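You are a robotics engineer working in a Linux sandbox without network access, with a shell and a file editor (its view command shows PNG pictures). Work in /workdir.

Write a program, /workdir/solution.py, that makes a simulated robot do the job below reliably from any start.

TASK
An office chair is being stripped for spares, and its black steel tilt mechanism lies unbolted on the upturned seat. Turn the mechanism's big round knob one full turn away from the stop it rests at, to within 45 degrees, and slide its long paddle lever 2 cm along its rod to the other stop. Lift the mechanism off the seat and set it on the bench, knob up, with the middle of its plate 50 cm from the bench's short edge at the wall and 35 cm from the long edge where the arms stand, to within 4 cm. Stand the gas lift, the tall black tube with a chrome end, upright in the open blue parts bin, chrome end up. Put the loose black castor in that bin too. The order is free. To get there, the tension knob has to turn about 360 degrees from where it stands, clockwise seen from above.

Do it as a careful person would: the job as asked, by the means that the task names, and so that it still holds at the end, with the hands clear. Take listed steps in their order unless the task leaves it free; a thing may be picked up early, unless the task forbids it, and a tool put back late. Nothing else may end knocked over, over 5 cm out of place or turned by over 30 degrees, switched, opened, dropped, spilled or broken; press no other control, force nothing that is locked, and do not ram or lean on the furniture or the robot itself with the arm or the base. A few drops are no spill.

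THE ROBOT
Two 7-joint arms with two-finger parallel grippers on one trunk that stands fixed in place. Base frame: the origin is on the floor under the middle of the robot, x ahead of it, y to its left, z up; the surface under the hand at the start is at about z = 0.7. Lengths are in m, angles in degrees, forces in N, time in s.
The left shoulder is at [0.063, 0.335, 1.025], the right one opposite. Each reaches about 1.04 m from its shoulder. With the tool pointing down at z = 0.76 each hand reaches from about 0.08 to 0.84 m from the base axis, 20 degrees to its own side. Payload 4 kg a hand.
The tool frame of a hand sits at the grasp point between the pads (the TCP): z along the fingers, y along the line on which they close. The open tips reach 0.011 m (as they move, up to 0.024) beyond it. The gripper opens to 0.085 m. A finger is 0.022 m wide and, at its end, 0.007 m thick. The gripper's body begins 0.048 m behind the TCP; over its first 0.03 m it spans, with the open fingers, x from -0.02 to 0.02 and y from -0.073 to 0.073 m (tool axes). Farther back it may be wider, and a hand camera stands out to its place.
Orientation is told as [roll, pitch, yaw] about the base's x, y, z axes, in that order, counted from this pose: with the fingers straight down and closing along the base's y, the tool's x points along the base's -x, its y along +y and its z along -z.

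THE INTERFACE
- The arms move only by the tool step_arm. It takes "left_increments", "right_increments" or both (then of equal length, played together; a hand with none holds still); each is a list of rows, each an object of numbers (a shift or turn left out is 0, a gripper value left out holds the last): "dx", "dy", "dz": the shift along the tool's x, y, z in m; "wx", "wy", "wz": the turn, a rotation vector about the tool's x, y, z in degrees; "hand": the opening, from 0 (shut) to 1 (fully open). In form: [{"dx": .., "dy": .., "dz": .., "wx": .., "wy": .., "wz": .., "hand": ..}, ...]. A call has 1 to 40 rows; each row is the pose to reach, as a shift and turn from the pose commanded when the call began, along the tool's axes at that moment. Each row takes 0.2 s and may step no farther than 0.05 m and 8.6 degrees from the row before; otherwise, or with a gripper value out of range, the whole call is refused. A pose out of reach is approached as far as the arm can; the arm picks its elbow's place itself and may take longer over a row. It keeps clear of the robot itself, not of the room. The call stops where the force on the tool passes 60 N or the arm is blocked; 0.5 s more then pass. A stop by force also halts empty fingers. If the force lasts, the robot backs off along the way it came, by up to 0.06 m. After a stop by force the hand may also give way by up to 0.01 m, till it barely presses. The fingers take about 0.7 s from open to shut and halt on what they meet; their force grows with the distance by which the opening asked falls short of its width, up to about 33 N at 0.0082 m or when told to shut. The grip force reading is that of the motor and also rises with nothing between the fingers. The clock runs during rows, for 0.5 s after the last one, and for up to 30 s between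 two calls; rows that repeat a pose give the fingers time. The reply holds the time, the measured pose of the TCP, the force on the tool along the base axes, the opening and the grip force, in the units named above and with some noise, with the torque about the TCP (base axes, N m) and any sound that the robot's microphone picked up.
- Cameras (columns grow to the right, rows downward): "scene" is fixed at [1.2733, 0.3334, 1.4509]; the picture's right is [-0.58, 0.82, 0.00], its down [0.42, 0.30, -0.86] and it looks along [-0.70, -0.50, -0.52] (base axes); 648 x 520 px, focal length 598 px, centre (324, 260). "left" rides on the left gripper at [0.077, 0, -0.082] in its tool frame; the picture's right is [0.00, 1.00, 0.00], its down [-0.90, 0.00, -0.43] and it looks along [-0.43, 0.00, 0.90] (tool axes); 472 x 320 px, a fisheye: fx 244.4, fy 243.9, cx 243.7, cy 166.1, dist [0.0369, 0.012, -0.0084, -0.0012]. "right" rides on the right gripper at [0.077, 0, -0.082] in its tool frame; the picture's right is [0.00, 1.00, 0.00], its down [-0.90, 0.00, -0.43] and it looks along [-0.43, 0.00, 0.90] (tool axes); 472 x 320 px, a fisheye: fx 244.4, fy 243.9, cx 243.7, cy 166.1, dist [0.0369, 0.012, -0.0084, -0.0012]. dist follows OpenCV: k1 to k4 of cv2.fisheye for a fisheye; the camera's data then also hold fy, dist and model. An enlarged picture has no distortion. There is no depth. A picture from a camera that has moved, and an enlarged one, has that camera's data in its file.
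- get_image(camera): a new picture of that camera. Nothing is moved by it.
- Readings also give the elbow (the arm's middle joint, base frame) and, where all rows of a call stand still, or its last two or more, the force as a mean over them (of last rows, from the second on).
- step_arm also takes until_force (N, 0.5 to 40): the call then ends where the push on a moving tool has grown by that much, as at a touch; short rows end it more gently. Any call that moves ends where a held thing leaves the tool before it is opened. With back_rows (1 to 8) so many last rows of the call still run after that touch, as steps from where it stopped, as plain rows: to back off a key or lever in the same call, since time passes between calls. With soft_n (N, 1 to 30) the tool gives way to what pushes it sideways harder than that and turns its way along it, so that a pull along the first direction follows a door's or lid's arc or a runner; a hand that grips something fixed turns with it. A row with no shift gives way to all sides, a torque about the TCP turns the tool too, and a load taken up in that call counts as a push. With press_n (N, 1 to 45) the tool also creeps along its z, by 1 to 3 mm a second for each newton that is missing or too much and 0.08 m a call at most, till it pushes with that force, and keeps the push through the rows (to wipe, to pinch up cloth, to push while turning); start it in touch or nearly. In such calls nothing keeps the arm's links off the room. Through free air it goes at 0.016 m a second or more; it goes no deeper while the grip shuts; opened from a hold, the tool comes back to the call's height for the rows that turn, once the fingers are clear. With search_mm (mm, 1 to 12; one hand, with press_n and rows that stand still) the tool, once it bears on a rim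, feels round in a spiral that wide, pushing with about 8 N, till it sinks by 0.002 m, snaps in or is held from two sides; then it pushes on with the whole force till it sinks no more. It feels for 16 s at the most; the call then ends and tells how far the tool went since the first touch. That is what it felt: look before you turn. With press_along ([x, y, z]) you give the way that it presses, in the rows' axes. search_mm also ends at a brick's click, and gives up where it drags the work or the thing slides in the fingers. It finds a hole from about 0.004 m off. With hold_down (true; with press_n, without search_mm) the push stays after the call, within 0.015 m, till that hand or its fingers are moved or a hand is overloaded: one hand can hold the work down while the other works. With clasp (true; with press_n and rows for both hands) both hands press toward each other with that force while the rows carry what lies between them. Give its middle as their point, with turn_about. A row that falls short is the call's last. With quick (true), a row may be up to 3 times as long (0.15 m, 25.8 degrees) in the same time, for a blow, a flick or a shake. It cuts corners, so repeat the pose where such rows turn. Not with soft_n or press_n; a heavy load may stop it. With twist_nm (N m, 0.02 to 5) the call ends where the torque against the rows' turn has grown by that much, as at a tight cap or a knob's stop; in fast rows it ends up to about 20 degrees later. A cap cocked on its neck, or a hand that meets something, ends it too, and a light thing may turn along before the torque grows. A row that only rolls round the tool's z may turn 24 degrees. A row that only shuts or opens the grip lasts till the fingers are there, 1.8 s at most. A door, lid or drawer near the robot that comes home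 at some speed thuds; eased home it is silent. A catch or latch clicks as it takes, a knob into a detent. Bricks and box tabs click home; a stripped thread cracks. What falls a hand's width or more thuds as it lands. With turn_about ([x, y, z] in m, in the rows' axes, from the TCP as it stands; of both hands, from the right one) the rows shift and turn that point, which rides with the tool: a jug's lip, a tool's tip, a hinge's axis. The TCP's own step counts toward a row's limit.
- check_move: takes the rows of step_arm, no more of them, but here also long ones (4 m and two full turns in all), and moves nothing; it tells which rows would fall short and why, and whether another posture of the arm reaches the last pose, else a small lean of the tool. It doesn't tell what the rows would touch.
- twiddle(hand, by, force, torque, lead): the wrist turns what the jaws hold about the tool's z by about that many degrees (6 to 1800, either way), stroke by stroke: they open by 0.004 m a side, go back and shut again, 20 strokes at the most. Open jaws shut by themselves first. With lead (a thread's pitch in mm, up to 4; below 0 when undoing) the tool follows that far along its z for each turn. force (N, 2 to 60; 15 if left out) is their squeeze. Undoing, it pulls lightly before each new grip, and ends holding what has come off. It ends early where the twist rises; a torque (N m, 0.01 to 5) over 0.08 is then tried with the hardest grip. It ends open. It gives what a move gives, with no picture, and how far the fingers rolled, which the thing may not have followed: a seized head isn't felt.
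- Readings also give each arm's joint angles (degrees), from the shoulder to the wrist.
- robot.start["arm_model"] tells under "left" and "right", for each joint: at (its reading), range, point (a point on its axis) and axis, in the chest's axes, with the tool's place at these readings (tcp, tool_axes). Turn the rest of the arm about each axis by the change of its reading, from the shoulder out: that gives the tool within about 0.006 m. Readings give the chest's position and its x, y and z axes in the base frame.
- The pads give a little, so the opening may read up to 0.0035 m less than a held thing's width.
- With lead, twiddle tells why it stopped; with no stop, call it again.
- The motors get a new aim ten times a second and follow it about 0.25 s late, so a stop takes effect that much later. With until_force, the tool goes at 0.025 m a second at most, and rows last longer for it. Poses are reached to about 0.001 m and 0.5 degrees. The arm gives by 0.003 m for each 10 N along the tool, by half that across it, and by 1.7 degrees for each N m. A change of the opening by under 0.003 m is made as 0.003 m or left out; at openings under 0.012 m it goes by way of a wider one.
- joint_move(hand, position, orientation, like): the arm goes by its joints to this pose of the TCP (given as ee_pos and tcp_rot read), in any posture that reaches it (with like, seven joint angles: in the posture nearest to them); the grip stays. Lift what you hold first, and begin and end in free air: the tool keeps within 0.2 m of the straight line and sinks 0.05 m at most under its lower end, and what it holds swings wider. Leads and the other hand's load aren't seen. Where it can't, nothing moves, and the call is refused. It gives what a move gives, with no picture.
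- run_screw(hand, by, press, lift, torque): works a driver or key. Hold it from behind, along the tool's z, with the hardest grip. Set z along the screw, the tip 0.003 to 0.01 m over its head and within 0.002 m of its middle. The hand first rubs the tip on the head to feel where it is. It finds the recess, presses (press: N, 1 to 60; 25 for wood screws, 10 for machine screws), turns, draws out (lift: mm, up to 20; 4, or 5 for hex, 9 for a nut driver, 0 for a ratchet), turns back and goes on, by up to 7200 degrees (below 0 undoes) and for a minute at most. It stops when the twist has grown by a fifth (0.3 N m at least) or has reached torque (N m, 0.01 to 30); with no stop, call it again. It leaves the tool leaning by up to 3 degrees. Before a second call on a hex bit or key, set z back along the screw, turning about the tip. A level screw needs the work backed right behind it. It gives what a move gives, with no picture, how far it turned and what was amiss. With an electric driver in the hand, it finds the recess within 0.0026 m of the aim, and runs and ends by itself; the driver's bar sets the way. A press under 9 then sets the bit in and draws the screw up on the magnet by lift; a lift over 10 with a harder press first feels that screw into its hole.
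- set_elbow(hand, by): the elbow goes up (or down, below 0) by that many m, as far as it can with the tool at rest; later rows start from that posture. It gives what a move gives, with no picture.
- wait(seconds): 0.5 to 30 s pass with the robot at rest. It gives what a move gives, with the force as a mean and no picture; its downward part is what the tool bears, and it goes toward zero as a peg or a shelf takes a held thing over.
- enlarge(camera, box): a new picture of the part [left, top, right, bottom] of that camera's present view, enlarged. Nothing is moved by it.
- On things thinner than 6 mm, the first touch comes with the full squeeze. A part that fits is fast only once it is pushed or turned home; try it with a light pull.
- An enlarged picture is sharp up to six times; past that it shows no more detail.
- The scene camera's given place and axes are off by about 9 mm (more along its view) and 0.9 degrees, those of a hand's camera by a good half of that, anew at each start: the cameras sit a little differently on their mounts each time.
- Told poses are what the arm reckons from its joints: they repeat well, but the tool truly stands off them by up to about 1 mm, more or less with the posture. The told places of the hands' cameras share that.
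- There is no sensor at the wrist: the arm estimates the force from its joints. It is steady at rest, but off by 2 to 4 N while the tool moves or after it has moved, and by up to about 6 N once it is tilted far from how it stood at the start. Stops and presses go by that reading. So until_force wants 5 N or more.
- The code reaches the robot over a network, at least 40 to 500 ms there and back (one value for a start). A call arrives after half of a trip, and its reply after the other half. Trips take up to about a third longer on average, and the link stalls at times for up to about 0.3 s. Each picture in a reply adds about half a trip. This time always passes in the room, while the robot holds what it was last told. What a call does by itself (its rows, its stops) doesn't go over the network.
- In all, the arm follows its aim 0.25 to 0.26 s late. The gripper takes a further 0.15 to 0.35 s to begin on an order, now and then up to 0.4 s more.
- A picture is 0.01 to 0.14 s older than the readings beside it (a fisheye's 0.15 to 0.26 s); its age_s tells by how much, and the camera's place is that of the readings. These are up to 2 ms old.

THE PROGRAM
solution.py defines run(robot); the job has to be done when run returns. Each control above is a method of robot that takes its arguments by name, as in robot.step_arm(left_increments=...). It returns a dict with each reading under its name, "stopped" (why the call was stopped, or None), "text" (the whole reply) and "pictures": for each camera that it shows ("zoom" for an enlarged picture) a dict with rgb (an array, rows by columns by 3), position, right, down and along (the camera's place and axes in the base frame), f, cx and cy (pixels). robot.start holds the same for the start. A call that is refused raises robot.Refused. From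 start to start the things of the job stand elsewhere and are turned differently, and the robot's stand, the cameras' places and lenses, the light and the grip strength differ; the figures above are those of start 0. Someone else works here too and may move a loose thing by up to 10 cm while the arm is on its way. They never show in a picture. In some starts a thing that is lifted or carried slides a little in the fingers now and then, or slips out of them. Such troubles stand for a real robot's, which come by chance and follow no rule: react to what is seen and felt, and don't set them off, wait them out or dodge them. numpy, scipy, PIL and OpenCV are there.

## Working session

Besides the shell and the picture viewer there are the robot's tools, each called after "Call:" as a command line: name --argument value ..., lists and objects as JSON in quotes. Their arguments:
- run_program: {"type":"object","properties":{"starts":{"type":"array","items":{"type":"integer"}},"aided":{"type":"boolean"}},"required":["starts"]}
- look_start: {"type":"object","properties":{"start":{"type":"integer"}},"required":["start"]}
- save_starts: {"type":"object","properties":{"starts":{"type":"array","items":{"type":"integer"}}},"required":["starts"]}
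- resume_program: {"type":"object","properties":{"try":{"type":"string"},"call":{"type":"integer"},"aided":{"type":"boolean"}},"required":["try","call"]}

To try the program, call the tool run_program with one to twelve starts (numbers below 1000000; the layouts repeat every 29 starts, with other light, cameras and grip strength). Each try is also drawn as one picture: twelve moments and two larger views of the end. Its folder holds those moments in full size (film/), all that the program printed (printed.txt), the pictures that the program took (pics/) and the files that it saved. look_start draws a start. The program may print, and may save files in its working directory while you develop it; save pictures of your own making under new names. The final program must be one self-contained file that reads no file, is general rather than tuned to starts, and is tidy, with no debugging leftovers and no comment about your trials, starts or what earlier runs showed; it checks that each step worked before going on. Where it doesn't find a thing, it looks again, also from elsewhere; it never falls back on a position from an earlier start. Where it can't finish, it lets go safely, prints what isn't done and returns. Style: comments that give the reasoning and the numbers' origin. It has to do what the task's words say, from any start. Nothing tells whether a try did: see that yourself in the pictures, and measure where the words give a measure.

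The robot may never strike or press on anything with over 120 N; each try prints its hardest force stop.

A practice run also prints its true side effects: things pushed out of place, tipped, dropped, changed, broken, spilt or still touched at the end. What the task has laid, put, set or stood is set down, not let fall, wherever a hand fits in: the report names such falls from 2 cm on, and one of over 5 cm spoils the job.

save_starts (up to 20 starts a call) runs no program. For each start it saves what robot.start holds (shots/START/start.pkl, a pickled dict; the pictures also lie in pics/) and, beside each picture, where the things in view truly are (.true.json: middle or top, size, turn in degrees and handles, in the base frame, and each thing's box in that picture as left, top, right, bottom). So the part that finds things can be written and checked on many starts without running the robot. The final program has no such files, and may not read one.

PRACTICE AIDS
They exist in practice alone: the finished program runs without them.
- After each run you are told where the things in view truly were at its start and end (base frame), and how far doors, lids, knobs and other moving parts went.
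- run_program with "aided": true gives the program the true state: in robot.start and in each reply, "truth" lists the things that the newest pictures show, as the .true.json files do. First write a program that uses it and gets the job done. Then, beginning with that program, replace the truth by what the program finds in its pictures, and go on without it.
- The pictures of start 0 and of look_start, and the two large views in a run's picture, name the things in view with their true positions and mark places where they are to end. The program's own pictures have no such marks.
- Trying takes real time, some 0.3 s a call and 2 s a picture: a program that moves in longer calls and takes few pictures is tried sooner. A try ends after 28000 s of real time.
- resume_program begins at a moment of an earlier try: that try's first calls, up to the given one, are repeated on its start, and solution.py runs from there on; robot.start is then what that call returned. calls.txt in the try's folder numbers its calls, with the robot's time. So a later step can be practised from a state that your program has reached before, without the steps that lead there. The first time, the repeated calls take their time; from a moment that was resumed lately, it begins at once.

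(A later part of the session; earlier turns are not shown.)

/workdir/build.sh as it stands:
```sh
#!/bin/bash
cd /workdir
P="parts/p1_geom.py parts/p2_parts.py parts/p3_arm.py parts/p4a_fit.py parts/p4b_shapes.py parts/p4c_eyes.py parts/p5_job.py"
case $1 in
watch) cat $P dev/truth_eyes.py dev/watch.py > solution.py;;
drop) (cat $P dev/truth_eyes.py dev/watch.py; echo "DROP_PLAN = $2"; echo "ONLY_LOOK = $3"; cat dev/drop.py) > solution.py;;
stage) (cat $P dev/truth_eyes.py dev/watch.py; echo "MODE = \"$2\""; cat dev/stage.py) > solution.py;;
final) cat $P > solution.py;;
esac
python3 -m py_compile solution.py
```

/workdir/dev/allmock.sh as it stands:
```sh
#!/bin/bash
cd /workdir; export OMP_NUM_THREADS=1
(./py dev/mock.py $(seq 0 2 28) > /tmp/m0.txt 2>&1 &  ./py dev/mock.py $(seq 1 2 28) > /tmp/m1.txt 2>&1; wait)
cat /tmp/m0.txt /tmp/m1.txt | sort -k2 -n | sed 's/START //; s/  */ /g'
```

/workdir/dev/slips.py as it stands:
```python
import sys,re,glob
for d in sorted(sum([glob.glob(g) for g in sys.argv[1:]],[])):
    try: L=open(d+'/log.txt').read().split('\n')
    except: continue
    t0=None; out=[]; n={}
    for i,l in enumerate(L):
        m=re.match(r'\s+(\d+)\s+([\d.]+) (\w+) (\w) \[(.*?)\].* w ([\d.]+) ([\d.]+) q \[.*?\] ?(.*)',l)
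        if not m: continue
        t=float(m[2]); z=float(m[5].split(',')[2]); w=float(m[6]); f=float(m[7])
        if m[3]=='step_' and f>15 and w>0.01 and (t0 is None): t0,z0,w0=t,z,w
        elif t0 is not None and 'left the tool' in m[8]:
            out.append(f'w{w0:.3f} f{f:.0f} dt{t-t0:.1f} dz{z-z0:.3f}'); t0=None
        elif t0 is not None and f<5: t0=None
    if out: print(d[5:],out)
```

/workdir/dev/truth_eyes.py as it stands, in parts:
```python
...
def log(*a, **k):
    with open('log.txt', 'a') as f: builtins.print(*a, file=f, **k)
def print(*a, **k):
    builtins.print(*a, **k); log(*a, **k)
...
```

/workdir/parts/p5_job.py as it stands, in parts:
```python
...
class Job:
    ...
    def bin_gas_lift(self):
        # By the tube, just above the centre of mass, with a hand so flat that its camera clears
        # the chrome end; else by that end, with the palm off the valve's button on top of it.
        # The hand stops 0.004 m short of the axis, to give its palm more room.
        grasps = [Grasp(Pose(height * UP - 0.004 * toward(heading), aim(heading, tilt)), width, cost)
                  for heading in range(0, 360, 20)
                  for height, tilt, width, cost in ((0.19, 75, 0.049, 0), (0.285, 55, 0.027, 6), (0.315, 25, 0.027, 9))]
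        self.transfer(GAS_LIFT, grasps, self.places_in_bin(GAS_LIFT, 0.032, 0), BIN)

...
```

Call:
run_program --starts '[120,121,122,123,124,125,126,127,128,129,130,131]' --aided true

```text
start 120: the program ran to its end; ended at 442 s after 153 calls; force stops 0; side effects: none; picture: runs/025_start120/film.png
truly, at the start (base frame, m): tension knob middle [0.924, -0.171, 0.823], turned to 0.0 degrees (shut 0.0, open 720.0); tilt lock lever middle [0.726, -0.262, 0.776], slid to 0.0 (shut 0.0, open 0.02); tilt mechanism middle [0.924, -0.227, 0.792], turned -90.0 degrees; assembly bench top [0.688, 0.15, 0.7], turned -90.0 degrees; spare gas lift middle [0.505, -0.453, 0.872], turned -38.0 degrees; blue parts bin middle [0.4, -0.265, 0.762], turned -98.0 degrees; spare castor middle [0.456, 0.103, 0.727], turned -90.0 degrees; valve button of the spare gas lift middle [0.505, -0.453, 1.049], slid to -0.0 (shut 0.0, open 0.003)
truly, at the end (base frame, m): tension knob middle [0.614, 0.333, 0.764], turned to 354.5 degrees (shut 0.0, open 720.0); tilt lock lever middle [0.564, 0.102, 0.721], slid to 0.02 (shut 0.0, open 0.02); tilt mechanism middle [0.66, 0.302, 0.733], turned -35.0 degrees; assembly bench top [0.688, 0.15, 0.7], turned -90.0 degrees; spare gas lift middle [0.343, -0.246, 0.876], turned -6.0 degrees; blue parts bin middle [0.4, -0.265, 0.762], turned -98.0 degrees; spare castor middle [0.409, -0.284, 0.731], turned -17.0 degrees; valve button of the spare gas lift middle [0.343, -0.246, 1.052], slid to -0.0 (shut 0.0, open 0.003)
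truly, parts that move: tension knob turns from 0 (shut) to 720 (open) degrees: 0 at the start, 0 to 354.6 on the way, 354.5 at the end; tilt lock lever slides from 0 (shut) to 20 (open) mm: 0 at the start, 0 to 20 on the way, 20 at the end; valve button of the spare gas lift slides from 0 (shut) to 3 (open) mm: -0 at the start, -0 to -0 on the way, -0 at the end; spare castor wheel turns from 0 (shut) to 360 (open) degrees: 0 at the start, -0.7 to 0.2 on the way, 0.1 at the end
All done.

start 121: the program ran to its end; ended at 477 s after 185 calls; force stops 0; side effects: none; picture: runs/025_start121/film.png
truly, at the start (base frame, m): tension knob middle [0.874, -0.122, 0.823], turned to 0.0 degrees (shut 0.0, open 720.0); tilt lock lever middle [0.676, -0.212, 0.776], slid to 0.0 (shut 0.0, open 0.02); tilt mechanism middle [0.874, -0.177, 0.792], turned -90.0 degrees; assembly bench top [0.638, 0.2, 0.7], turned -90.0 degrees; spare gas lift middle [0.515, -0.281, 0.872], turned 127.0 degrees; blue parts bin middle [0.443, -0.122, 0.762], turned -96.0 degrees; spare castor middle [0.406, 0.153, 0.727], turned -90.0 degrees; valve button of the spare gas lift middle [0.515, -0.281, 1.049], slid to -0.0 (shut 0.0, open 0.003); spare castor wheel middle [0.438, 0.15, 0.727], turned to 0.0 degrees (shut 0.0, open 360.0)
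truly, at the end (base frame, m): tension knob middle [0.577, 0.395, 0.764], turned to 360.3 degrees (shut 0.0, open 720.0); tilt lock lever middle [0.449, 0.196, 0.721], slid to 0.02 (shut 0.0, open 0.02); tilt mechanism middle [0.609, 0.35, 0.733], turned -55.0 degrees; assembly bench top [0.638, 0.2, 0.7], turned -90.0 degrees; spare gas lift middle [0.387, -0.096, 0.876], turned 122.0 degrees; blue parts bin middle [0.443, -0.122, 0.762], turned -96.0 degrees; spare castor middle [0.454, -0.113, 0.731], turned -155.0 degrees; valve button of the spare gas lift middle [0.387, -0.096, 1.052], slid to -0.0 (shut 0.0, open 0.003)
truly, parts that move: tension knob turns from 0 (shut) to 720 (open) degrees: 0 at the start, 0 to 360.4 on the way, 360.3 at the end; tilt lock lever slides from 0 (shut) to 20 (open) mm: 0 at the start, 0 to 20 on the way, 20 at the end; valve button of the spare gas lift slides from 0 (shut) to 3 (open) mm: -0 at the start, -0 to -0 on the way, -0 at the end; spare castor wheel turns from 0 (shut) to 360 (open) degrees: 0 at the start, -2.5 to 0 on the way, -1.8 at the end
Trying to set the tilt mechanism at its place on the bench: the right arm stopped short: stopped (right hand): the held thing left the tool; the commanded pose is now the measured one
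All done.

start 122: the program ran to its end; ended at 384 s after 158 calls; force stops 0; side effects: none; picture: runs/025_start122/film.png
truly, at the start (base frame, m): tension knob middle [0.824, -0.172, 0.823], turned to 0.0 degrees (shut 0.0, open 720.0); tilt lock lever middle [0.626, -0.262, 0.776], slid to 0.0 (shut 0.0, open 0.02); tilt mechanism middle [0.824, -0.227, 0.792], turned -90.0 degrees; assembly bench top [0.588, 0.15, 0.7], turned -90.0 degrees; spare gas lift middle [0.324, -0.343, 0.872], turned -95.0 degrees; blue parts bin middle [0.38, -0.084, 0.762], turned 180.0 degrees; spare castor middle [0.356, 0.103, 0.727], turned -90.0 degrees; valve button of the spare gas lift middle [0.324, -0.343, 1.049], slid to -0.0 (shut 0.0, open 0.003); spare castor wheel middle [0.388, 0.1, 0.727], turned to 0.0 degrees (shut 0.0, open 360.0)
truly, at the end (base frame, m): tension knob middle [0.499, 0.31, 0.764], turned to 357.6 degrees (shut 0.0, open 720.0); tilt lock lever middle [0.519, 0.074, 0.721], slid to 0.02 (shut 0.0, open 0.02); tilt mechanism middle [0.551, 0.293, 0.733], turned -18.0 degrees; assembly bench top [0.588, 0.15, 0.7], turned -90.0 degrees; spare gas lift middle [0.405, -0.03, 0.876], turned -85.0 degrees; blue parts bin middle [0.38, -0.084, 0.762], turned 180.0 degrees; spare castor middle [0.354, -0.129, 0.731], turned 1.0 degrees; valve button of the spare gas lift middle [0.405, -0.03, 1.052], slid to -0.0 (shut 0.0, open 0.003)
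truly, parts that move: tension knob turns from 0 (shut) to 720 (open) degrees: 0 at the start, 0 to 357.9 on the way, 357.6 at the end; tilt lock lever slides from 0 (shut) to 20 (open) mm: 0 at the start, 0 to 20 on the way, 20 at the end; valve button of the spare gas lift slides from 0 (shut) to 3 (open) mm: -0 at the start, -0 to -0 on the way, -0 at the end; spare castor wheel turns from 0 (shut) to 360 (open) degrees: 0 at the start, 0 to 0.9 on the way, 0.6 at the end
All done.

start 123: the program ran to its end; ended at 470 s after 190 calls; force stops 0; side effects: none; picture: runs/025_start123/film.png
truly, at the start (base frame, m): tension knob middle [0.874, -0.121, 0.823], turned to 0.0 degrees (shut 0.0, open 720.0); tilt lock lever middle [0.676, -0.212, 0.776], slid to 0.0 (shut 0.0, open 0.02); tilt mechanism middle [0.874, -0.177, 0.792], turned -90.0 degrees; assembly bench top [0.638, 0.2, 0.7], turned -90.0 degrees; spare gas lift middle [0.332, -0.394, 0.872], turned -75.0 degrees; blue parts bin middle [0.448, -0.108, 0.762], turned -157.0 degrees; spare castor middle [0.406, 0.153, 0.727], turned -90.0 degrees; valve button of the spare gas lift middle [0.332, -0.394, 1.049], slid to -0.0 (shut 0.0, open 0.003)
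truly, at the end (base frame, m): tension knob middle [0.554, 0.381, 0.764], turned to 362.1 degrees (shut 0.0, open 720.0); tilt lock lever middle [0.509, 0.149, 0.721], slid to 0.02 (shut 0.0, open 0.02); tilt mechanism middle [0.6, 0.351, 0.733], turned -34.0 degrees; assembly bench top [0.638, 0.2, 0.7], turned -90.0 degrees; spare gas lift middle [0.449, -0.182, 0.876], turned -82.0 degrees; blue parts bin middle [0.448, -0.108, 0.762], turned -157.0 degrees; spare castor middle [0.418, -0.103, 0.731], turned -80.0 degrees; valve button of the spare gas lift middle [0.449, -0.182, 1.052], slid to -0.0 (shut 0.0, open 0.003)
truly, parts that move: tension knob turns from 0 (shut) to 720 (open) degrees: 0 at the start, 0 to 362.1 on the way, 362.1 at the end; tilt lock lever slides from 0 (shut) to 20 (open) mm: 0 at the start, 0 to 20 on the way, 20 at the end; valve button of the spare gas lift slides from 0 (shut) to 3 (open) mm: -0 at the start, -0 to -0 on the way, -0 at the end; spare castor wheel turns from 0 (shut) to 360 (open) degrees: 0 at the start, 0 to 0.4 on the way, 0.4 at the end
All done.

start 124: the program ran to its end; ended at 411 s after 175 calls; force stops 0; side effects: none; picture: runs/025_start124/film.png
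truly, at the start (base frame, m): tension knob middle [0.874, -0.121, 0.823], turned to 0.0 degrees (shut 0.0, open 720.0); tilt lock lever middle [0.676, -0.212, 0.776], slid to 0.0 (shut 0.0, open 0.02); tilt mechanism middle [0.874, -0.177, 0.792], turned -90.0 degrees; assembly bench top [0.637, 0.2, 0.7], turned -90.0 degrees; spare gas lift middle [0.438, -0.299, 0.872], turned 168.0 degrees; blue parts bin middle [0.372, -0.085, 0.762], turned -57.0 degrees; spare castor middle [0.406, 0.153, 0.727], turned -90.0 degrees; valve button of the spare gas lift middle [0.438, -0.299, 1.049], slid to -0.0 (shut 0.0, open 0.003); spare castor wheel middle [0.437, 0.15, 0.727], turned to 0.0 degrees (shut 0.0, open 360.0)
truly, at the end (base frame, m): tension knob middle [0.563, 0.383, 0.764], turned to 358.1 degrees (shut 0.0, open 720.0); tilt lock lever middle [0.531, 0.148, 0.721], slid to 0.02 (shut 0.0, open 0.02); tilt mechanism middle [0.61, 0.355, 0.733], turned -30.0 degrees; assembly bench top [0.637, 0.2, 0.7], turned -90.0 degrees; spare gas lift middle [0.315, -0.107, 0.876], turned 161.0 degrees; blue parts bin middle [0.372, -0.085, 0.762], turned -57.0 degrees; spare castor middle [0.371, -0.072, 0.731], turned -117.0 degrees; valve button of the spare gas lift middle [0.315, -0.107, 1.052], slid to -0.0 (shut 0.0, open 0.003)
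truly, parts that move: tension knob turns from 0 (shut) to 720 (open) degrees: 0 at the start, 0 to 358.2 on the way, 358.1 at the end; tilt lock lever slides from 0 (shut) to 20 (open) mm: 0 at the start, 0 to 20 on the way, 20 at the end; valve button of the spare gas lift slides from 0 (shut) to 3 (open) mm: -0 at the start, -0 to -0 on the way, -0 at the end; spare castor wheel turns from 0 (shut) to 360 (open) degrees: 0 at the start, 0 to 0 on the way, -0 at the end
All done.

start 125: the program ran to its end; ended at 377 s after 156 calls; force stops 0; side effects: none; picture: runs/025_start125/film.png
truly, at the start (base frame, m): tension knob middle [0.824, -0.172, 0.823], turned to 0.0 degrees (shut 0.0, open 720.0); tilt lock lever middle [0.626, -0.262, 0.776], slid to 0.0 (shut 0.0, open 0.02); tilt mechanism middle [0.824, -0.227, 0.792], turned -90.0 degrees; assembly bench top [0.588, 0.15, 0.7], turned -90.0 degrees; spare gas lift middle [0.456, -0.312, 0.872], turned -90.0 degrees; blue parts bin middle [0.285, -0.274, 0.762], turned 2.0 degrees; spare castor middle [0.356, 0.103, 0.727], turned -90.0 degrees; valve button of the spare gas lift middle [0.456, -0.312, 1.049], slid to -0.0 (shut 0.0, open 0.003); spare castor wheel middle [0.388, 0.1, 0.727], turned to 0.0 degrees (shut 0.0, open 360.0)
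truly, at the end (base frame, m): tension knob middle [0.504, 0.312, 0.764], turned to 359.5 degrees (shut 0.0, open 720.0); tilt lock lever middle [0.533, 0.077, 0.721], slid to 0.02 (shut 0.0, open 0.02); tilt mechanism middle [0.557, 0.297, 0.733], turned -16.0 degrees; assembly bench top [0.588, 0.15, 0.7], turned -90.0 degrees; spare gas lift middle [0.259, -0.338, 0.876], turned -79.0 degrees; blue parts bin middle [0.285, -0.274, 0.762], turned 2.0 degrees; spare castor middle [0.258, -0.256, 0.731], turned -99.0 degrees; valve button of the spare gas lift middle [0.259, -0.338, 1.052], slid to -0.0 (shut 0.0, open 0.003)
truly, parts that move: tension knob turns from 0 (shut) to 720 (open) degrees: 0 at the start, 0 to 359.5 on the way, 359.5 at the end; tilt lock lever slides from 0 (shut) to 20 (open) mm: 0 at the start, 0 to 20 on the way, 20 at the end; valve button of the spare gas lift slides from 0 (shut) to 3 (open) mm: -0 at the start, -0 to -0 on the way, -0 at the end; spare castor wheel turns from 0 (shut) to 360 (open) degrees: 0 at the start, -0.1 to 0 on the way, -0.1 at the end
All done.

start 126: the program ran to its end; ended at 486 s after 180 calls; force stops 0; side effects: none; picture: runs/025_start126/film.png
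truly, at the start (base frame, m): tension knob middle [0.874, -0.121, 0.823], turned to 0.0 degrees (shut 0.0, open 720.0); tilt lock lever middle [0.676, -0.212, 0.776], slid to 0.0 (shut 0.0, open 0.02); tilt mechanism middle [0.874, -0.177, 0.792], turned -90.0 degrees; assembly bench top [0.638, 0.2, 0.7], turned -90.0 degrees; spare gas lift middle [0.485, -0.368, 0.872], turned -95.0 degrees; blue parts bin middle [0.441, -0.152, 0.762], turned 154.0 degrees; spare castor middle [0.406, 0.153, 0.727], turned -90.0 degrees; spare castor wheel middle [0.437, 0.15, 0.727], turned to 0.0 degrees (shut 0.0, open 360.0)
truly, at the end (base frame, m): tension knob middle [0.558, 0.378, 0.764], turned to 363.6 degrees (shut 0.0, open 720.0); tilt lock lever middle [0.592, 0.144, 0.721], slid to 0.02 (shut 0.0, open 0.02); tilt mechanism middle [0.611, 0.365, 0.733], turned -14.0 degrees; assembly bench top [0.638, 0.2, 0.7], turned -90.0 degrees; spare gas lift middle [0.436, -0.218, 0.876], turned -90.0 degrees; blue parts bin middle [0.441, -0.152, 0.762], turned 154.0 degrees; spare castor middle [0.431, -0.141, 0.731], turned -103.0 degrees; valve button of the spare gas lift middle [0.436, -0.218, 1.052], slid to -0.0 (shut 0.0, open 0.003)
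truly, parts that move: tension knob turns from 0 (shut) to 720 (open) degrees: 0 at the start, 0 to 363.6 on the way, 363.6 at the end; tilt lock lever slides from 0 (shut) to 20 (open) mm: 0 at the start, 0 to 20 on the way, 20 at the end; spare castor wheel turns from 0 (shut) to 360 (open) degrees: 0 at the start, -3.1 to 0 on the way, -2.6 at the end; valve button of the spare gas lift slides from 0 (shut) to 3 (open) mm: -0 at the start, -0 to -0 on the way, -0 at the end
All done.

start 127: the program ran to its end; ended at 465 s after 184 calls; force stops 0; side effects: none; picture: runs/025_start127/film.png
truly, at the start (base frame, m): tension knob middle [0.874, -0.122, 0.823], turned to 0.0 degrees (shut 0.0, open 720.0); tilt lock lever middle [0.676, -0.212, 0.776], slid to 0.0 (shut 0.0, open 0.02); tilt mechanism middle [0.874, -0.177, 0.792], turned -90.0 degrees; assembly bench top [0.638, 0.2, 0.7], turned -90.0 degrees; spare gas lift middle [0.308, -0.366, 0.872], turned -149.0 degrees; blue parts bin middle [0.425, -0.221, 0.762], turned -81.0 degrees; spare castor middle [0.406, 0.153, 0.727], turned -90.0 degrees; valve button of the spare gas lift middle [0.308, -0.366, 1.049], slid to -0.0 (shut 0.0, open 0.003)
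truly, at the end (base frame, m): tension knob middle [0.561, 0.383, 0.764], turned to 365.0 degrees (shut 0.0, open 720.0); tilt lock lever middle [0.537, 0.147, 0.721], slid to 0.02 (shut 0.0, open 0.02); tilt mechanism middle [0.609, 0.357, 0.733], turned -28.0 degrees; assembly bench top [0.638, 0.2, 0.7], turned -90.0 degrees; spare gas lift middle [0.376, -0.22, 0.876], turned -141.0 degrees; blue parts bin middle [0.425, -0.221, 0.762], turned -81.0 degrees; valve button of the spare gas lift middle [0.376, -0.22, 1.052], slid to -0.0 (shut 0.0, open 0.003)
truly, parts that move: tension knob turns from 0 (shut) to 720 (open) degrees: 0 at the start, 0 to 365 on the way, 365 at the end; tilt lock lever slides from 0 (shut) to 20 (open) mm: 0 at the start, 0 to 20 on the way, 20 at the end; valve button of the spare gas lift slides from 0 (shut) to 3 (open) mm: -0 at the start, -0 to -0 on the way, -0 at the end; spare castor wheel turns from 0 (shut) to 360 (open) degrees: 0 at the start, -3.1 to 0.5 on the way, -1.8 at the end
All done.

start 128: the program ran to its end; ended at 389 s after 147 calls; force stops 0; side effects: none; picture: runs/025_start128/film.png
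truly, at the start (base frame, m): tension knob middle [0.824, -0.172, 0.823], turned to 0.0 degrees (shut 0.0, open 720.0); tilt lock lever middle [0.626, -0.262, 0.776], slid to 0.0 (shut 0.0, open 0.02); tilt mechanism middle [0.824, -0.227, 0.792], turned -90.0 degrees; assembly bench top [0.588, 0.15, 0.7], turned -90.0 degrees; spare gas lift middle [0.344, -0.406, 0.872], turned 23.0 degrees; blue parts bin middle [0.386, -0.18, 0.762], turned -96.0 degrees; spare castor middle [0.356, 0.103, 0.727], turned -90.0 degrees; valve button of the spare gas lift middle [0.344, -0.406, 1.049], slid to -0.0 (shut 0.0, open 0.003); spare castor wheel middle [0.388, 0.1, 0.727], turned to 0.0 degrees (shut 0.0, open 360.0)
truly, at the end (base frame, m): tension knob middle [0.496, 0.306, 0.764], turned to 353.8 degrees (shut 0.0, open 720.0); tilt lock lever middle [0.48, 0.07, 0.721], slid to 0.02 (shut 0.0, open 0.02); tilt mechanism middle [0.545, 0.282, 0.733], turned -26.0 degrees; assembly bench top [0.588, 0.15, 0.7], turned -90.0 degrees; spare gas lift middle [0.33, -0.156, 0.876], turned 37.0 degrees; blue parts bin middle [0.386, -0.18, 0.762], turned -96.0 degrees; spare castor middle [0.395, -0.2, 0.731], turned -20.0 degrees; valve button of the spare gas lift middle [0.33, -0.156, 1.052], slid to -0.0 (shut 0.0, open 0.003)
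truly, parts that move: tension knob turns from 0 (shut) to 720 (open) degrees: 0 at the start, 0 to 353.8 on the way, 353.8 at the end; tilt lock lever slides from 0 (shut) to 20 (open) mm: 0 at the start, 0 to 20 on the way, 20 at the end; valve button of the spare gas lift slides from 0 (shut) to 3 (open) mm: -0 at the start, -0 to -0 on the way, -0 at the end; spare castor wheel turns from 0 (shut) to 360 (open) degrees: 0 at the start, 0 to 2.1 on the way, 2.1 at the end
All done.

start 129: the program ran to its end; ended at 623 s after 235 calls; force stops 0; side effects: none; picture: runs/025_start129/film.png
truly, at the start (base frame, m): tension knob middle [0.874, -0.072, 0.823], turned to 0.0 degrees (shut 0.0, open 720.0); tilt lock lever middle [0.676, -0.162, 0.776], slid to 0.0 (shut 0.0, open 0.02); tilt mechanism middle [0.874, -0.127, 0.792], turned -90.0 degrees; assembly bench top [0.638, 0.25, 0.7], turned -90.0 degrees; spare gas lift middle [0.432, -0.377, 0.872], turned 162.0 degrees; blue parts bin middle [0.349, 0.012, 0.762], turned -61.0 degrees; spare castor middle [0.406, 0.203, 0.727], turned -90.0 degrees; valve button of the spare gas lift middle [0.432, -0.377, 1.049], slid to -0.0 (shut 0.0, open 0.003); spare castor wheel middle [0.438, 0.2, 0.727], turned to 0.0 degrees (shut 0.0, open 360.0)
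truly, at the end (base frame, m): tension knob middle [0.558, 0.42, 0.764], turned to 367.1 degrees (shut 0.0, open 720.0); tilt lock lever middle [0.57, 0.184, 0.721], slid to 0.02 (shut 0.0, open 0.02); tilt mechanism middle [0.61, 0.402, 0.733], turned -20.0 degrees; assembly bench top [0.638, 0.25, 0.7], turned -90.0 degrees; spare gas lift middle [0.41, 0.023, 0.876], turned 152.0 degrees; blue parts bin middle [0.349, 0.012, 0.762], turned -61.0 degrees; spare castor middle [0.305, -0.005, 0.731], turned -81.0 degrees; valve button of the spare gas lift middle [0.41, 0.023, 1.052], slid to -0.0 (shut 0.0, open 0.003)
truly, parts that move: tension knob turns from 0 (shut) to 720 (open) degrees: 0 at the start, 0 to 367.1 on the way, 367.1 at the end; tilt lock lever slides from 0 (shut) to 20 (open) mm: 0 at the start, 0 to 20 on the way, 20 at the end; valve button of the spare gas lift slides from 0 (shut) to 3 (open) mm: -0 at the start, -0 to -0 on the way, -0 at the end; spare castor wheel turns from 0 (shut) to 360 (open) degrees: 0 at the start, 0 to 1.8 on the way, 1.5 at the end
Trying to set the tilt mechanism at its place on the bench: the left arm stopped short: stopped (left hand): the held thing left the tool; the commanded pose is now the measured one
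Trying to set the tilt mechanism at its place on the bench: the left arm stopped short: stopped (left hand): the held thing left the tool; the commanded pose is now the measured one
All done.

start 130: the program ran to its end; ended at 472 s after 173 calls; force stops 0; side effects: none; picture: runs/025_start130/film.png
truly, at the start (base frame, m): tension knob middle [0.874, -0.122, 0.823], turned to 0.0 degrees (shut 0.0, open 720.0); tilt lock lever middle [0.676, -0.212, 0.776], slid to 0.0 (shut 0.0, open 0.02); tilt mechanism middle [0.874, -0.177, 0.792], turned -90.0 degrees; assembly bench top [0.638, 0.2, 0.7], turned -90.0 degrees; spare gas lift middle [0.512, -0.286, 0.872], turned -55.0 degrees; blue parts bin middle [0.414, -0.088, 0.762], turned -179.0 degrees; spare castor middle [0.406, 0.153, 0.727], turned -90.0 degrees; valve button of the spare gas lift middle [0.512, -0.286, 1.049], slid to -0.0 (shut 0.0, open 0.003); spare castor wheel middle [0.438, 0.15, 0.727], turned to 0.0 degrees (shut 0.0, open 360.0)
truly, at the end (base frame, m): tension knob middle [0.56, 0.363, 0.764], turned to 358.2 degrees (shut 0.0, open 720.0); tilt lock lever middle [0.57, 0.126, 0.721], slid to 0.02 (shut 0.0, open 0.02); tilt mechanism middle [0.612, 0.344, 0.733], turned -20.0 degrees; assembly bench top [0.638, 0.2, 0.7], turned -90.0 degrees; spare gas lift middle [0.431, -0.043, 0.876], turned -43.0 degrees; blue parts bin middle [0.414, -0.088, 0.762], turned -179.0 degrees; spare castor middle [0.395, -0.107, 0.731], turned -99.0 degrees; valve button of the spare gas lift middle [0.431, -0.043, 1.052], slid to -0.0 (shut 0.0, open 0.003)
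truly, parts that move: tension knob turns from 0 (shut) to 720 (open) degrees: 0 at the start, 0 to 358.4 on the way, 358.2 at the end; tilt lock lever slides from 0 (shut) to 20 (open) mm: 0 at the start, 0 to 20 on the way, 20 at the end; valve button of the spare gas lift slides from 0 (shut) to 3 (open) mm: -0 at the start, -0 to -0 on the way, -0 at the end; spare castor wheel turns from 0 (shut) to 360 (open) degrees: 0 at the start, -0.2 to 0 on the way, -0.2 at the end
All done.

start 131: the program ran to its end; ended at 504 s after 212 calls; force stops 0; side effects: none; picture: runs/025_start131/film.png
truly, at the start (base frame, m): tension knob middle [0.824, -0.121, 0.823], turned to 0.0 degrees (shut 0.0, open 720.0); tilt lock lever middle [0.626, -0.212, 0.776], slid to 0.0 (shut 0.0, open 0.02); tilt mechanism middle [0.824, -0.177, 0.792], turned -90.0 degrees; assembly bench top [0.588, 0.2, 0.7], turned -90.0 degrees; spare gas lift middle [0.293, -0.218, 0.872], turned -127.0 degrees; blue parts bin middle [0.38, -0.018, 0.762], turned -71.0 degrees; spare castor middle [0.356, 0.153, 0.727], turned -90.0 degrees; valve button of the spare gas lift middle [0.293, -0.218, 1.049], slid to -0.0 (shut 0.0, open 0.003); spare castor wheel middle [0.387, 0.15, 0.727], turned to 0.0 degrees (shut 0.0, open 360.0)
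truly, at the end (base frame, m): tension knob middle [0.505, 0.35, 0.764], turned to 358.6 degrees (shut 0.0, open 720.0); tilt lock lever middle [0.605, 0.135, 0.721], slid to 0.02 (shut 0.0, open 0.02); tilt mechanism middle [0.56, 0.352, 0.733], turned 2.0 degrees; assembly bench top [0.588, 0.2, 0.7], turned -90.0 degrees; spare gas lift middle [0.319, -0.027, 0.876], turned -127.0 degrees; blue parts bin middle [0.38, -0.018, 0.762], turned -71.0 degrees; spare castor middle [0.385, -0.004, 0.731], turned -130.0 degrees; valve button of the spare gas lift middle [0.319, -0.027, 1.052], slid to -0.0 (shut 0.0, open 0.003)
truly, parts that move: tension knob turns from 0 (shut) to 720 (open) degrees: 0 at the start, 0 to 358.7 on the way, 358.6 at the end; tilt lock lever slides from 0 (shut) to 20 (open) mm: 0 at the start, 0 to 20 on the way, 20 at the end; valve button of the spare gas lift slides from 0 (shut) to 3 (open) mm: -0 at the start, -0 to -0 on the way, -0 at the end; spare castor wheel turns from 0 (shut) to 360 (open) degrees: 0 at the start, 0 to 0 on the way, -0 at the end
All done.
```

```bash
cd /workdir; ./py dev/summ.py 'runs/025*' | cut -c1-200; ./py dev/slips.py 'runs/025*'
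```

```text
025_start120 cmlkg  [  9. -14.   0.] [12.  3.  0.] END cpu 137 {'knob': (354.6,)}
      FIND bin any=1 n=1 e [  9 -13   0] -0 cpu 0.6 p011_leftZ score 0.41 seen 0.97
      FIND bin any=1 n=1 e [  9 -14   0] -0 cpu 0.7 p041_leftZ score 0.40 seen 0.98
025_start121 cmmlkg  [ 1. -0.  0.] [ 1. -1.  0.] END cpu 242 {'knob': (360.4,)}
      FIND bin any=1 n=1 e [2 3 0] -180 cpu 0.7 p011_rightZ score 0.49 seen 0.84
      Trying to set the tilt mechanism at its place on the bench: the right arm stopped short: stopped (right hand): the held thing left the tool; the commanded pose is now the
025_start122 cmlkg  [ 1. -6.  0.] [ 4. -2.  0.] END cpu 109 {'knob': (357.9,)}
025_start123 cmmlkg  [-1. 10.  0.] [-0.  2.  0.] END cpu 152 {'knob': (362.1,)}
025_start124 cmmlkg  [7. 6. 0.] [8. 5. 0.] END cpu 140 {'knob': (358.2,)}
025_start125 cmlkg  [ 3. -3.  0.] [8. 1. 0.] END cpu 118 {'knob': (359.5,)}
025_start126 cmmlkg  [7. 5. 0.] [7. 6. 0.] END cpu 152 {'knob': (363.4,)}
025_start127 cmmlkg  [ 7. -1.  0.] [4. 2. 0.] END cpu 152 {'knob': (365.0,)}
025_start128 cmlkg  [-7. -8.  0.] [ -3. -12.   0.] END cpu 125 {'knob': (353.7,)}
025_start129 cmmmmlkg  [ 2. -8.  0.] [ 7. -1.  0.] END cpu 383 {'knob': (366.6,)}
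      Trying to set the tilt mechanism at its place on the bench: the left arm stopped short: stopped (left hand): the held thing left the tool; the commanded pose is now the m
      Trying to set the tilt mechanism at its place on the bench: the left arm stopped short: stopped (left hand): the held thing left the tool; the commanded pose is now the m
025_start130 cmmlkg  [ -2. -19.   0.] [12. -3.  0.] END cpu 139 {'knob': (358.4,)}
      FIND gas lift any=1 n=2 e [ 10 -17  -4] 0 cpu 0.6 p052_leftZ score 0.50 seen 0.92
025_start131 cmmmlkg  [ 2. -7.  0.] [ 6. -1.  0.] END cpu 164 {'knob': (358.7,)}
      FIND castor any=1 n=2 e [ 0 -2 -4] -21 cpu 0.6 p016_leftZ score 0.77 seen 0.83
('bin', '1', '1') 26 mean [ 1.19 -0.5   0.   -6.77] sd [ 4.26  5.54  0.   34.65] score min/5% 0.4 0.42 seen 0.54
('bin', '1', '2') 83 mean [ 0.8  -1.43  0.    0.12] sd [2.22 2.72 0.   0.33] score min/5% 0.46 0.47 seen 0.85
('castor', '0', '1') 12 mean [-1.    0.    0.   -0.08] sd [1.41 2.   0.   0.64] score min/5% 0.82 0.84 seen 1.0
('castor', '1', '2') 83 mean [ 0.76 -0.41 -3.42 -0.19] sd [2.7  2.29 1.41 2.9 ] score min/5% 0.69 0.71 seen 0.52
('gas lift', '0', '1') 12 mean [-0.25  3.58  0.    0.  ] sd [2.13 2.5  0.   0.  ] score min/5% 0.59 0.61 seen 0.84
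('gas lift', '1', '2') 83 mean [ 2.78 -1.25 -0.58  0.  ] sd [2.24 2.52 1.41 0.  ] score min/5% 0.5 0.66 seen 0.73
('tilt mechanism', '0', '1') 47 mean [-0.17 -0.7   0.    0.49] sd [2.11 2.21 0.   0.85] score min/5% 0.37 0.42 seen 0.23
('tilt mechanism', '1', '2') 83 mean [ 0.59 -0.17  0.    0.72] sd [4.24 3.47 0.   0.54] score min/5% 0.42 0.44 seen 0.87
025_start121 ['w0.057 f2 dt20.3 dz0.030']
025_start129 ['w0.057 f2 dt4.1 dz0.045', 'w0.057 f14 dt7.7 dz0.117']
```

```bash
cd /workdir; for r in 020_start43 020_start41; do echo == $r; grep -n -B3 -A7 "left the tool" runs/$r/log.txt | grep -v "Trying" | tail -14 | cut -c1-230; done; grep -n "joint_move\|wait" runs/021_start102/calls.txt | tail -5 >/dev/null; cat dev/truth_eyes.py | head -50
```

```text
== 020_start43
108-   63  164.6 joint r [0.36, -0.2847, 1.2201] [0, 0, 0] F [-0.3, 0.4, -0.7] T [0.07, 0.11, -0.01] w 0.0853 0.1 q [86, 20, 114, 76, -20, 111, -158] 
--
314-  177  564.5 step_ r [0.5192, -0.2924, 0.8903] [0, 75, 140] F [-4.8, -1.2, 1.0] T [0.48, 0.0, 0.68] w 0.0491 35.1 q [46, 52, 2, 129, -85, -74, -1] 
315-  178  566.1 joint r [0.5196, -0.2925, 0.9918] [0, 75, 140] F [-5.0, -2.1, -8.9] T [0.19, -0.21, 0.49] w 0.0491 35.4 q [46, 34, 1, 130, -89, -74, 17] 
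316-        truth {'gas': (0.512, -0.286, 0.974, -55.0, 0)}
317:  179  567.7 joint r [0.5195, -0.2921, 1.0571] [0, 75, 140] F [-5.4, -2.1, 1.9] T [0.55, 0.0, 0.57] w 0.0289 1.5 q [45, 24, 1, 126, -93, -74, 31] stopped (right hand): the held thing left the tool; the commanded pose is now th
318-        truth {'gas': (0.515, -0.283, 0.873, -52.0, 0)}
320-  180  569.3 wait r [0.5196, -0.2919, 1.0572] [-1, 75, 139] F [-4.3, -1.5, 4.0] T [0.58, 0.01, 0.57] w 0.0073 35.8 q [46, 24, 1, 126, -93, -74, 31] 
321-        truth {'gas': (0.513, -0.284, 0.873, -52.0, 1)}
322-  181  570.5 step_ r [0.5198, -0.2918, 1.0571] [-1, 75, 139] F [-5.5, -1.3, 1.5] T [0.35, 0.03, 0.63] w 0.0073 35.8 q [46, 24, 1, 126, -93, -74, 31] stopped in row 3 (right hand): the force on the tool changed by as much as wa
323-  182  571.7 step_ r [0.5194, -0.2925, 1.057] [-1, 75, 139] F [-4.6, -2.2, 0.5] T [0.41, -0.12, 0.58] w 0.0231 0.0 q [46, 24, 1, 127, -93, -74, 31] 
324-  183  573.3 joint r [0.4682, -0.249, 1.1446] [-2, 75, 139] F [-4.8, -3.0, 0.3] T [0.42, -0.09, 0.53] w 0.0231 0.1 q [54, 13, -4, 119, -105, -86, 47] 
325-  184  574.8 step_ r [0.4683, -0.2492, 1.1444] [-1, 75, 139] F [-4.7, -3.0, 0.3] T [0.42, -0.08, 0.53] w 0.0853 0.1 q [54, 13, -4, 119, -105, -86, 47] 
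326-STEP survey cpu 460 knob 357
== 020_start41
214-  125  348.9 joint r [0.347, -0.4226, 0.9186] [-1, 75, -81] F [0.6, 0.1, -0.3] T [0.4, 0.3, 0.03] w 0.0853 0.1 q [-58, 57, -15, 92, 155, -98, -26] 
215-  126  350.0 joint r [0.3436, -0.4012, 0.89] [-1, 75, -81] F [2.3, 0.8, -0.2] T [0.19, 0.28, 0.28] w 0.0853 0.0 q [-56, 59, -15, 95, 155, -93, -24] 
216-  127  352.1 step_ r [0.3429, -0.4009, 0.8897] [0, 75, -79] F [2.3, 1.3, -1.9] T [0.44, 0.34, 0.29] w 0.0493 31.9 q [-57, 59, -15, 95, 155, -93, -23] 
217:  128  353.5 joint r [0.3438, -0.4005, 0.9901] [1, 75, -79] F [0.8, 0.8, 20.4] T [0.36, 0.39, -0.02] w 0.0256 32.1 q [-58, 48, -18, 96, 152, -102, -30] stopped (right hand): the held thing left the tool; the commanded pose is 
218-        truth {'gas': (0.345, -0.407, 0.872, 19.0, 0)}
220-  129  355.2 wait r [0.3438, -0.4005, 0.9901] [1, 75, -79] F [0.8, 0.9, 20.0] T [0.4, 0.38, 0.02] w 0.0256 31.4 q [-58, 48, -18, 96, 152, -102, -30] 
221-  130  356.7 step_ r [0.3437, -0.4008, 0.979] [0, 75, -80] F [1.5, -0.1, -3.1] T [0.49, 0.34, 0.15] w 0.0259 31.4 q [-58, 48, -17, 96, 152, -100, -29] stopped in row 5 (right hand): the force on the tool changed by as much as 
222-        truth {'gas': (0.344, -0.406, 0.874, 19.0, 1)}
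223-  131  357.9 step_ r [0.344, -0.4018, 0.9813] [0, 75, -80] F [1.5, 0.7, -0.6] T [0.46, 0.33, 0.16] w 0.0425 0.0 q [-58, 48, -17, 96, 152, -101, -29] 
224-        truth {'gas': (0.344, -0.404, 0.873, 19.0, 0)}
225-  132  359.9 joint r [0.3554, -0.4669, 1.0663] [-1, 75, -81] F [2.1, 2.6, -1.5] T [0.4, 0.48, 0.23] w 0.0425 0.1 q [-73, 52, -43, 79, 158, -112, -53] 
226-  133  361.5 step_ r [0.3555, -0.4667, 1.0661] [-1, 75, -81] F [2.3, 2.5, -1.5] T [0.4, 0.48, 0.26] w 0.0853 0.1 q [-73, 52, -43, 79, 158, -112, -53] 


import pickle, time
np.set_printoptions(precision=3, suppress=True, linewidth=220)
TRUTH = {}
import builtins
def log(*a, **k):
    with open('log.txt', 'a') as f: builtins.print(*a, file=f, **k)
def print(*a, **k):
    builtins.print(*a, **k); log(*a, **k)
def truth_pose(part):
    T = TRUTH
    if part is MECHANISM:
        t = T['tilt mechanism']; return level(np.array(t['centre']) - [0, 0, 0.033], t['yaw'] + 90)
    if part is BIN:
        t = T['blue parts bin']; return level(at_height(t['centre'], BENCH), bearing(np.array(t['handles'][0]) - t['centre']))
    if part is GAS_LIFT:
        t = T['spare gas lift']
        if t['tilt'] > 10: return None
        return level(at_height(t['centre'], t['foot_top_z'][0]), 0)
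    if part is CASTOR:
        t = T['spare castor']; c = np.array(t['centre'])
        yaw = t['yaw'] - 90
        return level(at_height(c - 0.032 * toward(yaw) + 0.003 * toward(yaw + 90), c[2] - 0.027), yaw)
def brief():
    out = []
    for n, k in (('tilt mechanism', 'mech'), ('tension knob', 'knob'), ('tilt lock lever', 'lever'), ('blue parts bin', 'bin'), ('spare gas lift', 'gas'), ('spare castor', 'cas'), ('spare castor wheel', 'wheel')):
        t = TRUTH.get(n)
        if t: out.append((k, (t['now'],) if 'now' in t else tuple(t['centre']) + (t.get('yaw'), t.get('tilt'))))
    return dict(out)
_call = Link.call
_last = {}
def logged(self, control, **a):
    try:
        r = _call(self, control, **a)
    except Trouble as e:
        log('   REFUSED', control, e, {k: np.round(v, 2).tolist() if k != 'hand' else v for k, v in a.items() if 'incre' not in k and k != 'camera'}); raise
    for t in r.get('truth') or []: TRUTH[t['name']] = t
    L = self.readings; self.n = getattr(self, 'n', 0) + 1
    if control not in ('get_image', 'enlarge'):
        hs = [a['hand']] if 'hand' in a else [h for h in ('left', 'right') if h + '_increments' in a] or [getattr(self, 'h', 'left')]
        h = self.h = hs[0]
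        log(f"  {self.n:3d} {L['t']:6.1f} {control[:5]} {h[0]}", L[h + '_ee_pos'], [round(x) for x in L[h + '_tcp_rot']], 'F', L[h + '_contact_force'], 'T', L[h + '_wrist_torque'], 'w', L[h + '_grip_width'], L[h + '_grasp_force'], 'q', [round(x) for x in L[h + '_joint angles']], (L['stopped'] or '')[:110])
    b = brief()
    ch = {k: v for k, v in b.items() if k not in _last or np.abs((np.array(v, float) - np.array(_last[k], float)) / ([0.002] * 3 + [1.5, 1.5] if len(v) > 1 else [0.0005 if k == 'lever' else 1])).max() > 1}
    if ch:
        log('        truth', ch); _last.update(ch)
    return r
Link.call = logged
```

```bash
cd /workdir; cp -r parts /tmp/parts_ctx8a; ONLY=1 dev/allmock.sh > /tmp/g19.txt; sed -i 's/((0.19, 75, 0.049, 0)/((0.165, 75, 0.049, 0)/' parts/p5_job.py; ./build.sh watch; ONLY=1 dev/allmock.sh > /tmp/g165.txt; paste -d'\n' /tmp/g19.txt /tmp/g165.txt | cut -c1-110 | paste - - | sed 's/| gas//g; s/cpu [0-9]*//g'
```

```text
0  r t75 to [ 60 -25] 6 pc11 c4 z1.06 tq22.5 rm0.079 	0  r t75 to [ 60 -25] 6 pc11 c4 z1.03 tq22.8 rm0.076 
1  r t75 to [ 60 -25] 9 pc11 c4 z1.06 tq20.0 rm0.061 	1  r t75 to [ 60 -25] 9 pc11 c4 z1.03 tq20.5 rm0.058 
2  r t75 to [ 60 -25] 12 pc11 c4 z1.06 tq25.4 rm0.079 	2  r t75 to [ 60 -25] 12 pc11 c4 z1.03 tq25.6 rm0.077 
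3  r t75 to [ 60 -25] 17 pc11 c4 z1.06 tq26.7 rm0.086 	3  r t75 to [ 60 -25] 17 pc11 c4 z1.03 tq26.4 rm0.084 
4  r t75 to [ 60 -25] 12 pc11 c4 z1.06 tq25.6 rm0.082 	4  r t75 to [ 60 -25] 12 pc11 c4 z1.03 tq25.8 rm0.080 
5  r t75 to [ 60 -25] -6 pc11 c4 z1.06 tq25.2 rm0.081 	5  r t75 to [ 60 -25] -6 pc11 c4 z1.03 tq25.4 rm0.079 
6  r t75 to [ 60 -25] 10 pc11 c4 z1.06 tq15.5 rm0.076 	6  r t75 to [ 60 -25] 10 pc11 c4 z1.03 tq15.9 rm0.073 
7  r t75 to [ 60 -25] 13 pc11 c4 z1.08 tq19.3 rm0.094 	7  r t75 to [ 60 -25] -7 pc11 c4 z1.03 tq20.8 rm0.100 
8  r t75 to [ 60 -25] -7 pc11 c4 z1.06 tq23.8 rm0.088 	8  r t75 to [ 60 -25] -7 pc11 c4 z1.03 tq24.5 rm0.085 
9  r t75 to [ 60 -25] -9 pc11 c4 z1.06 tq23.5 rm0.050 	9  r t75 to [ 60 -25] -9 pc11 c4 z1.03 tq23.2 rm0.057 
10  r t75 to [ 60 -25] 4 pc11 c4 z1.06 tq23.0 rm0.107 	10  r t75 to [ 60 -25] 4 pc11 c4 z1.03 tq23.2 rm0.093 
11  r t75 to [ 60 -25] 9 pc11 c4 z1.08 tq16.4 rm0.075 	11  r t75 to [ 60 -25] 9 pc11 c4 z1.03 tq16.2 rm0.073 
12  r t75 to [ 60 -25] -6 pc11 c4 z1.06 tq20.8 rm0.060 	12  r t75 to [ 60 -25] -6 pc11 c4 z1.03 tq21.1 rm0.058 
13  r t75 to [ 60 -25] 9 pc11 c4 z1.06 tq23.4 rm0.067 	13  r t75 to [ 60 -25] 9 pc11 c4 z1.03 tq23.6 rm0.065 
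14  r t75 to [ 60 -25] 11 pc11 c4 z1.06 tq22.5 rm0.095 	14  r t75 to [ 60 -25] 11 pc11 c4 z1.03 tq22.1 rm0.093 
15  r t75 to [ 60 -25] -1 pc11 c4 z1.06 tq14.1 rm0.056 	15  r t75 to [ 60 -25] -1 pc11 c4 z1.03 tq18.3 rm0.090 
16  r t75 to [ 60 -25] 4 pc11 c4 z1.06 tq22.1 rm0.080 	16  r t75 to [ 60 -25] 4 pc11 c4 z1.03 tq22.3 rm0.078 
17  r t75 to [ 60 -25] 9 pc11 c4 z1.06 tq26.8 rm0.091 	17  r t75 to [ 60 -25] 9 pc11 c4 z1.03 tq27.4 rm0.089 
18  r t75 to [ 60 -25] -8 pc11 c4 z1.06 tq14.1 rm0.049 	18  r t75 to [ 60 -25] -8 pc11 c4 z1.03 tq14.6 rm0.047 
19  r t75 to [ 60 -25] 8 pc11 c4 z1.06 tq21.2 rm0.077 	19  r t75 to [ 60 -25] 8 pc11 c4 z1.03 tq21.5 rm0.071 
20  r t75 to [ 60 -25] -7 pc11 c4 z1.06 tq19.0 rm0.086 	20  r t75 to [ 60 -25] -7 pc11 c4 z1.03 tq19.3 rm0.084 
21  r t75 to [ 60 -25] 9 pc11 c4 z1.06 tq15.4 rm0.063 	21  r t75 to [ 60 -25] 9 pc11 c4 z1.03 tq15.9 rm0.060 
22  r t75 to [ 60 -25] 3 pc11 c4 z1.06 tq18.3 rm0.072 	22  r t75 to [ 60 -25] 3 pc11 c4 z1.03 tq23.3 rm0.124 
23  r t75 to [ 60 -25] -8 pc11 c4 z1.06 tq21.8 rm0.049 	23  r t75 to [ 60 -25] -8 pc11 c4 z1.03 tq26.9 rm0.072 
24  r t75 to [ 60 -25] 1 pc11 c4 z1.06 tq20.5 rm0.086 	24  r t75 to [ 60 -25] 1 pc11 c4 z1.03 tq21.1 rm0.084 
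25  r t75 to [ 60 -25] 1 pc11 c4 z1.06 tq16.8 rm0.052 	25  r t75 to [ 60 -25] 1 pc11 c5 z1.03 tq17.2 rm0.062 
26  r t75 to [ 60 -25] 17 pc11 c4 z1.06 tq21.9 rm0.073 	26  r t75 to [ 60 -25] 17 pc11 c4 z1.03 tq22.2 rm0.071 
27  r t75 to [ 60 -25] 9 pc11 c4 z1.06 tq20.4 rm0.080 	27  r t75 to [ 60 -25] 9 pc11 c4 z1.03 tq20.7 rm0.078 
28  r t75 to [ 60 -25] -0 pc11 c4 z1.06 tq21.7 rm0.089 	28  r t75 to [ 60 -25] -0 pc11 c4 z1.03 tq21.4 rm0.087 
```

```bash
cd /workdir; cat > dev/slide.py <<'E'
import sys,re,glob
for d in sorted(sum([glob.glob(g) for g in sys.argv[1:]],[])):
    try: L=open(d+'/log.txt').read().split('\n')
    except: continue
    on=False; gz=None; z0=None; out=[]; cur=[]
    rows=[]
    for l in L:
        if l.startswith('STEP'): on='bin_gas' in l
        if l.startswith('        truth'):
            t=eval(l[14:])
            if 'gas' in t:
                gz=t['gas'][2]
                if rows: rows[-1][3]=gz
        m=re.match(r'\s+(\d+)\s+([\d.]+) (\w+) (\w) \[(.*?)\].* w ([\d.]+) ([\d.]+) q \[.*?\] ?(.*)',l)
        if m and on: rows.append([float(m[5].split(',')[2]),float(m[6]),float(m[7]),gz,m[8]])
    z0=None
    for z,w,f,g,st in rows:
        if f>15 and w>.02:
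            if z0 is None: z0=z-g; cur=[]; w0=w
            cur.append(round((z-g-z0)*1000))
            if 'left' in st: cur.append('L')
        elif z0 is not None:
            if 'left' in st: cur.append('L')
            if any(c=='L' or c>5 for c in cur): out.append(f'w{w0:.3f} {cur}')
            z0=None
    if out: print(d[5:],*out)
E
./py dev/slide.py 'runs/01[5-9]*' 'runs/02[0245]*'
```

```text
015_start41 w0.026 [0, -1, 'L']
015_start43 w0.026 [0, 'L']
015_start48 w0.026 [0, 'L']
016_start55 w0.026 [0, 'L']
016_start56 w0.026 [0, -1, 'L'] w0.026 [0, 71, 72, 74, 74, 74, 74, 74, 74, 74, 74, 74, 74, 74, 74, 74, 74, 74, 74, 74, 74, 74]
016_start62 w0.026 [0, -1, 0, 0, 5, 5, 5, 5, 6, 6, 5, 6, 6]
016_start76 w0.026 [0, 4, 4, 7, 7, 7, 7, 7]
018_start66 w0.026 [0, 0, 69, 70, 70, 69]
018_start71 w0.026 [0, 'L']
019_start66 w0.026 [0, 'L'] w0.026 [0, 1, 'L']
020_start41 w0.049 [0, 100, 'L', 100, 87]
020_start43 w0.049 [0, 0, 'L']
025_start129 w0.049 [0, 0, 0, 2, 2, 2, 2, 2, 8]
```

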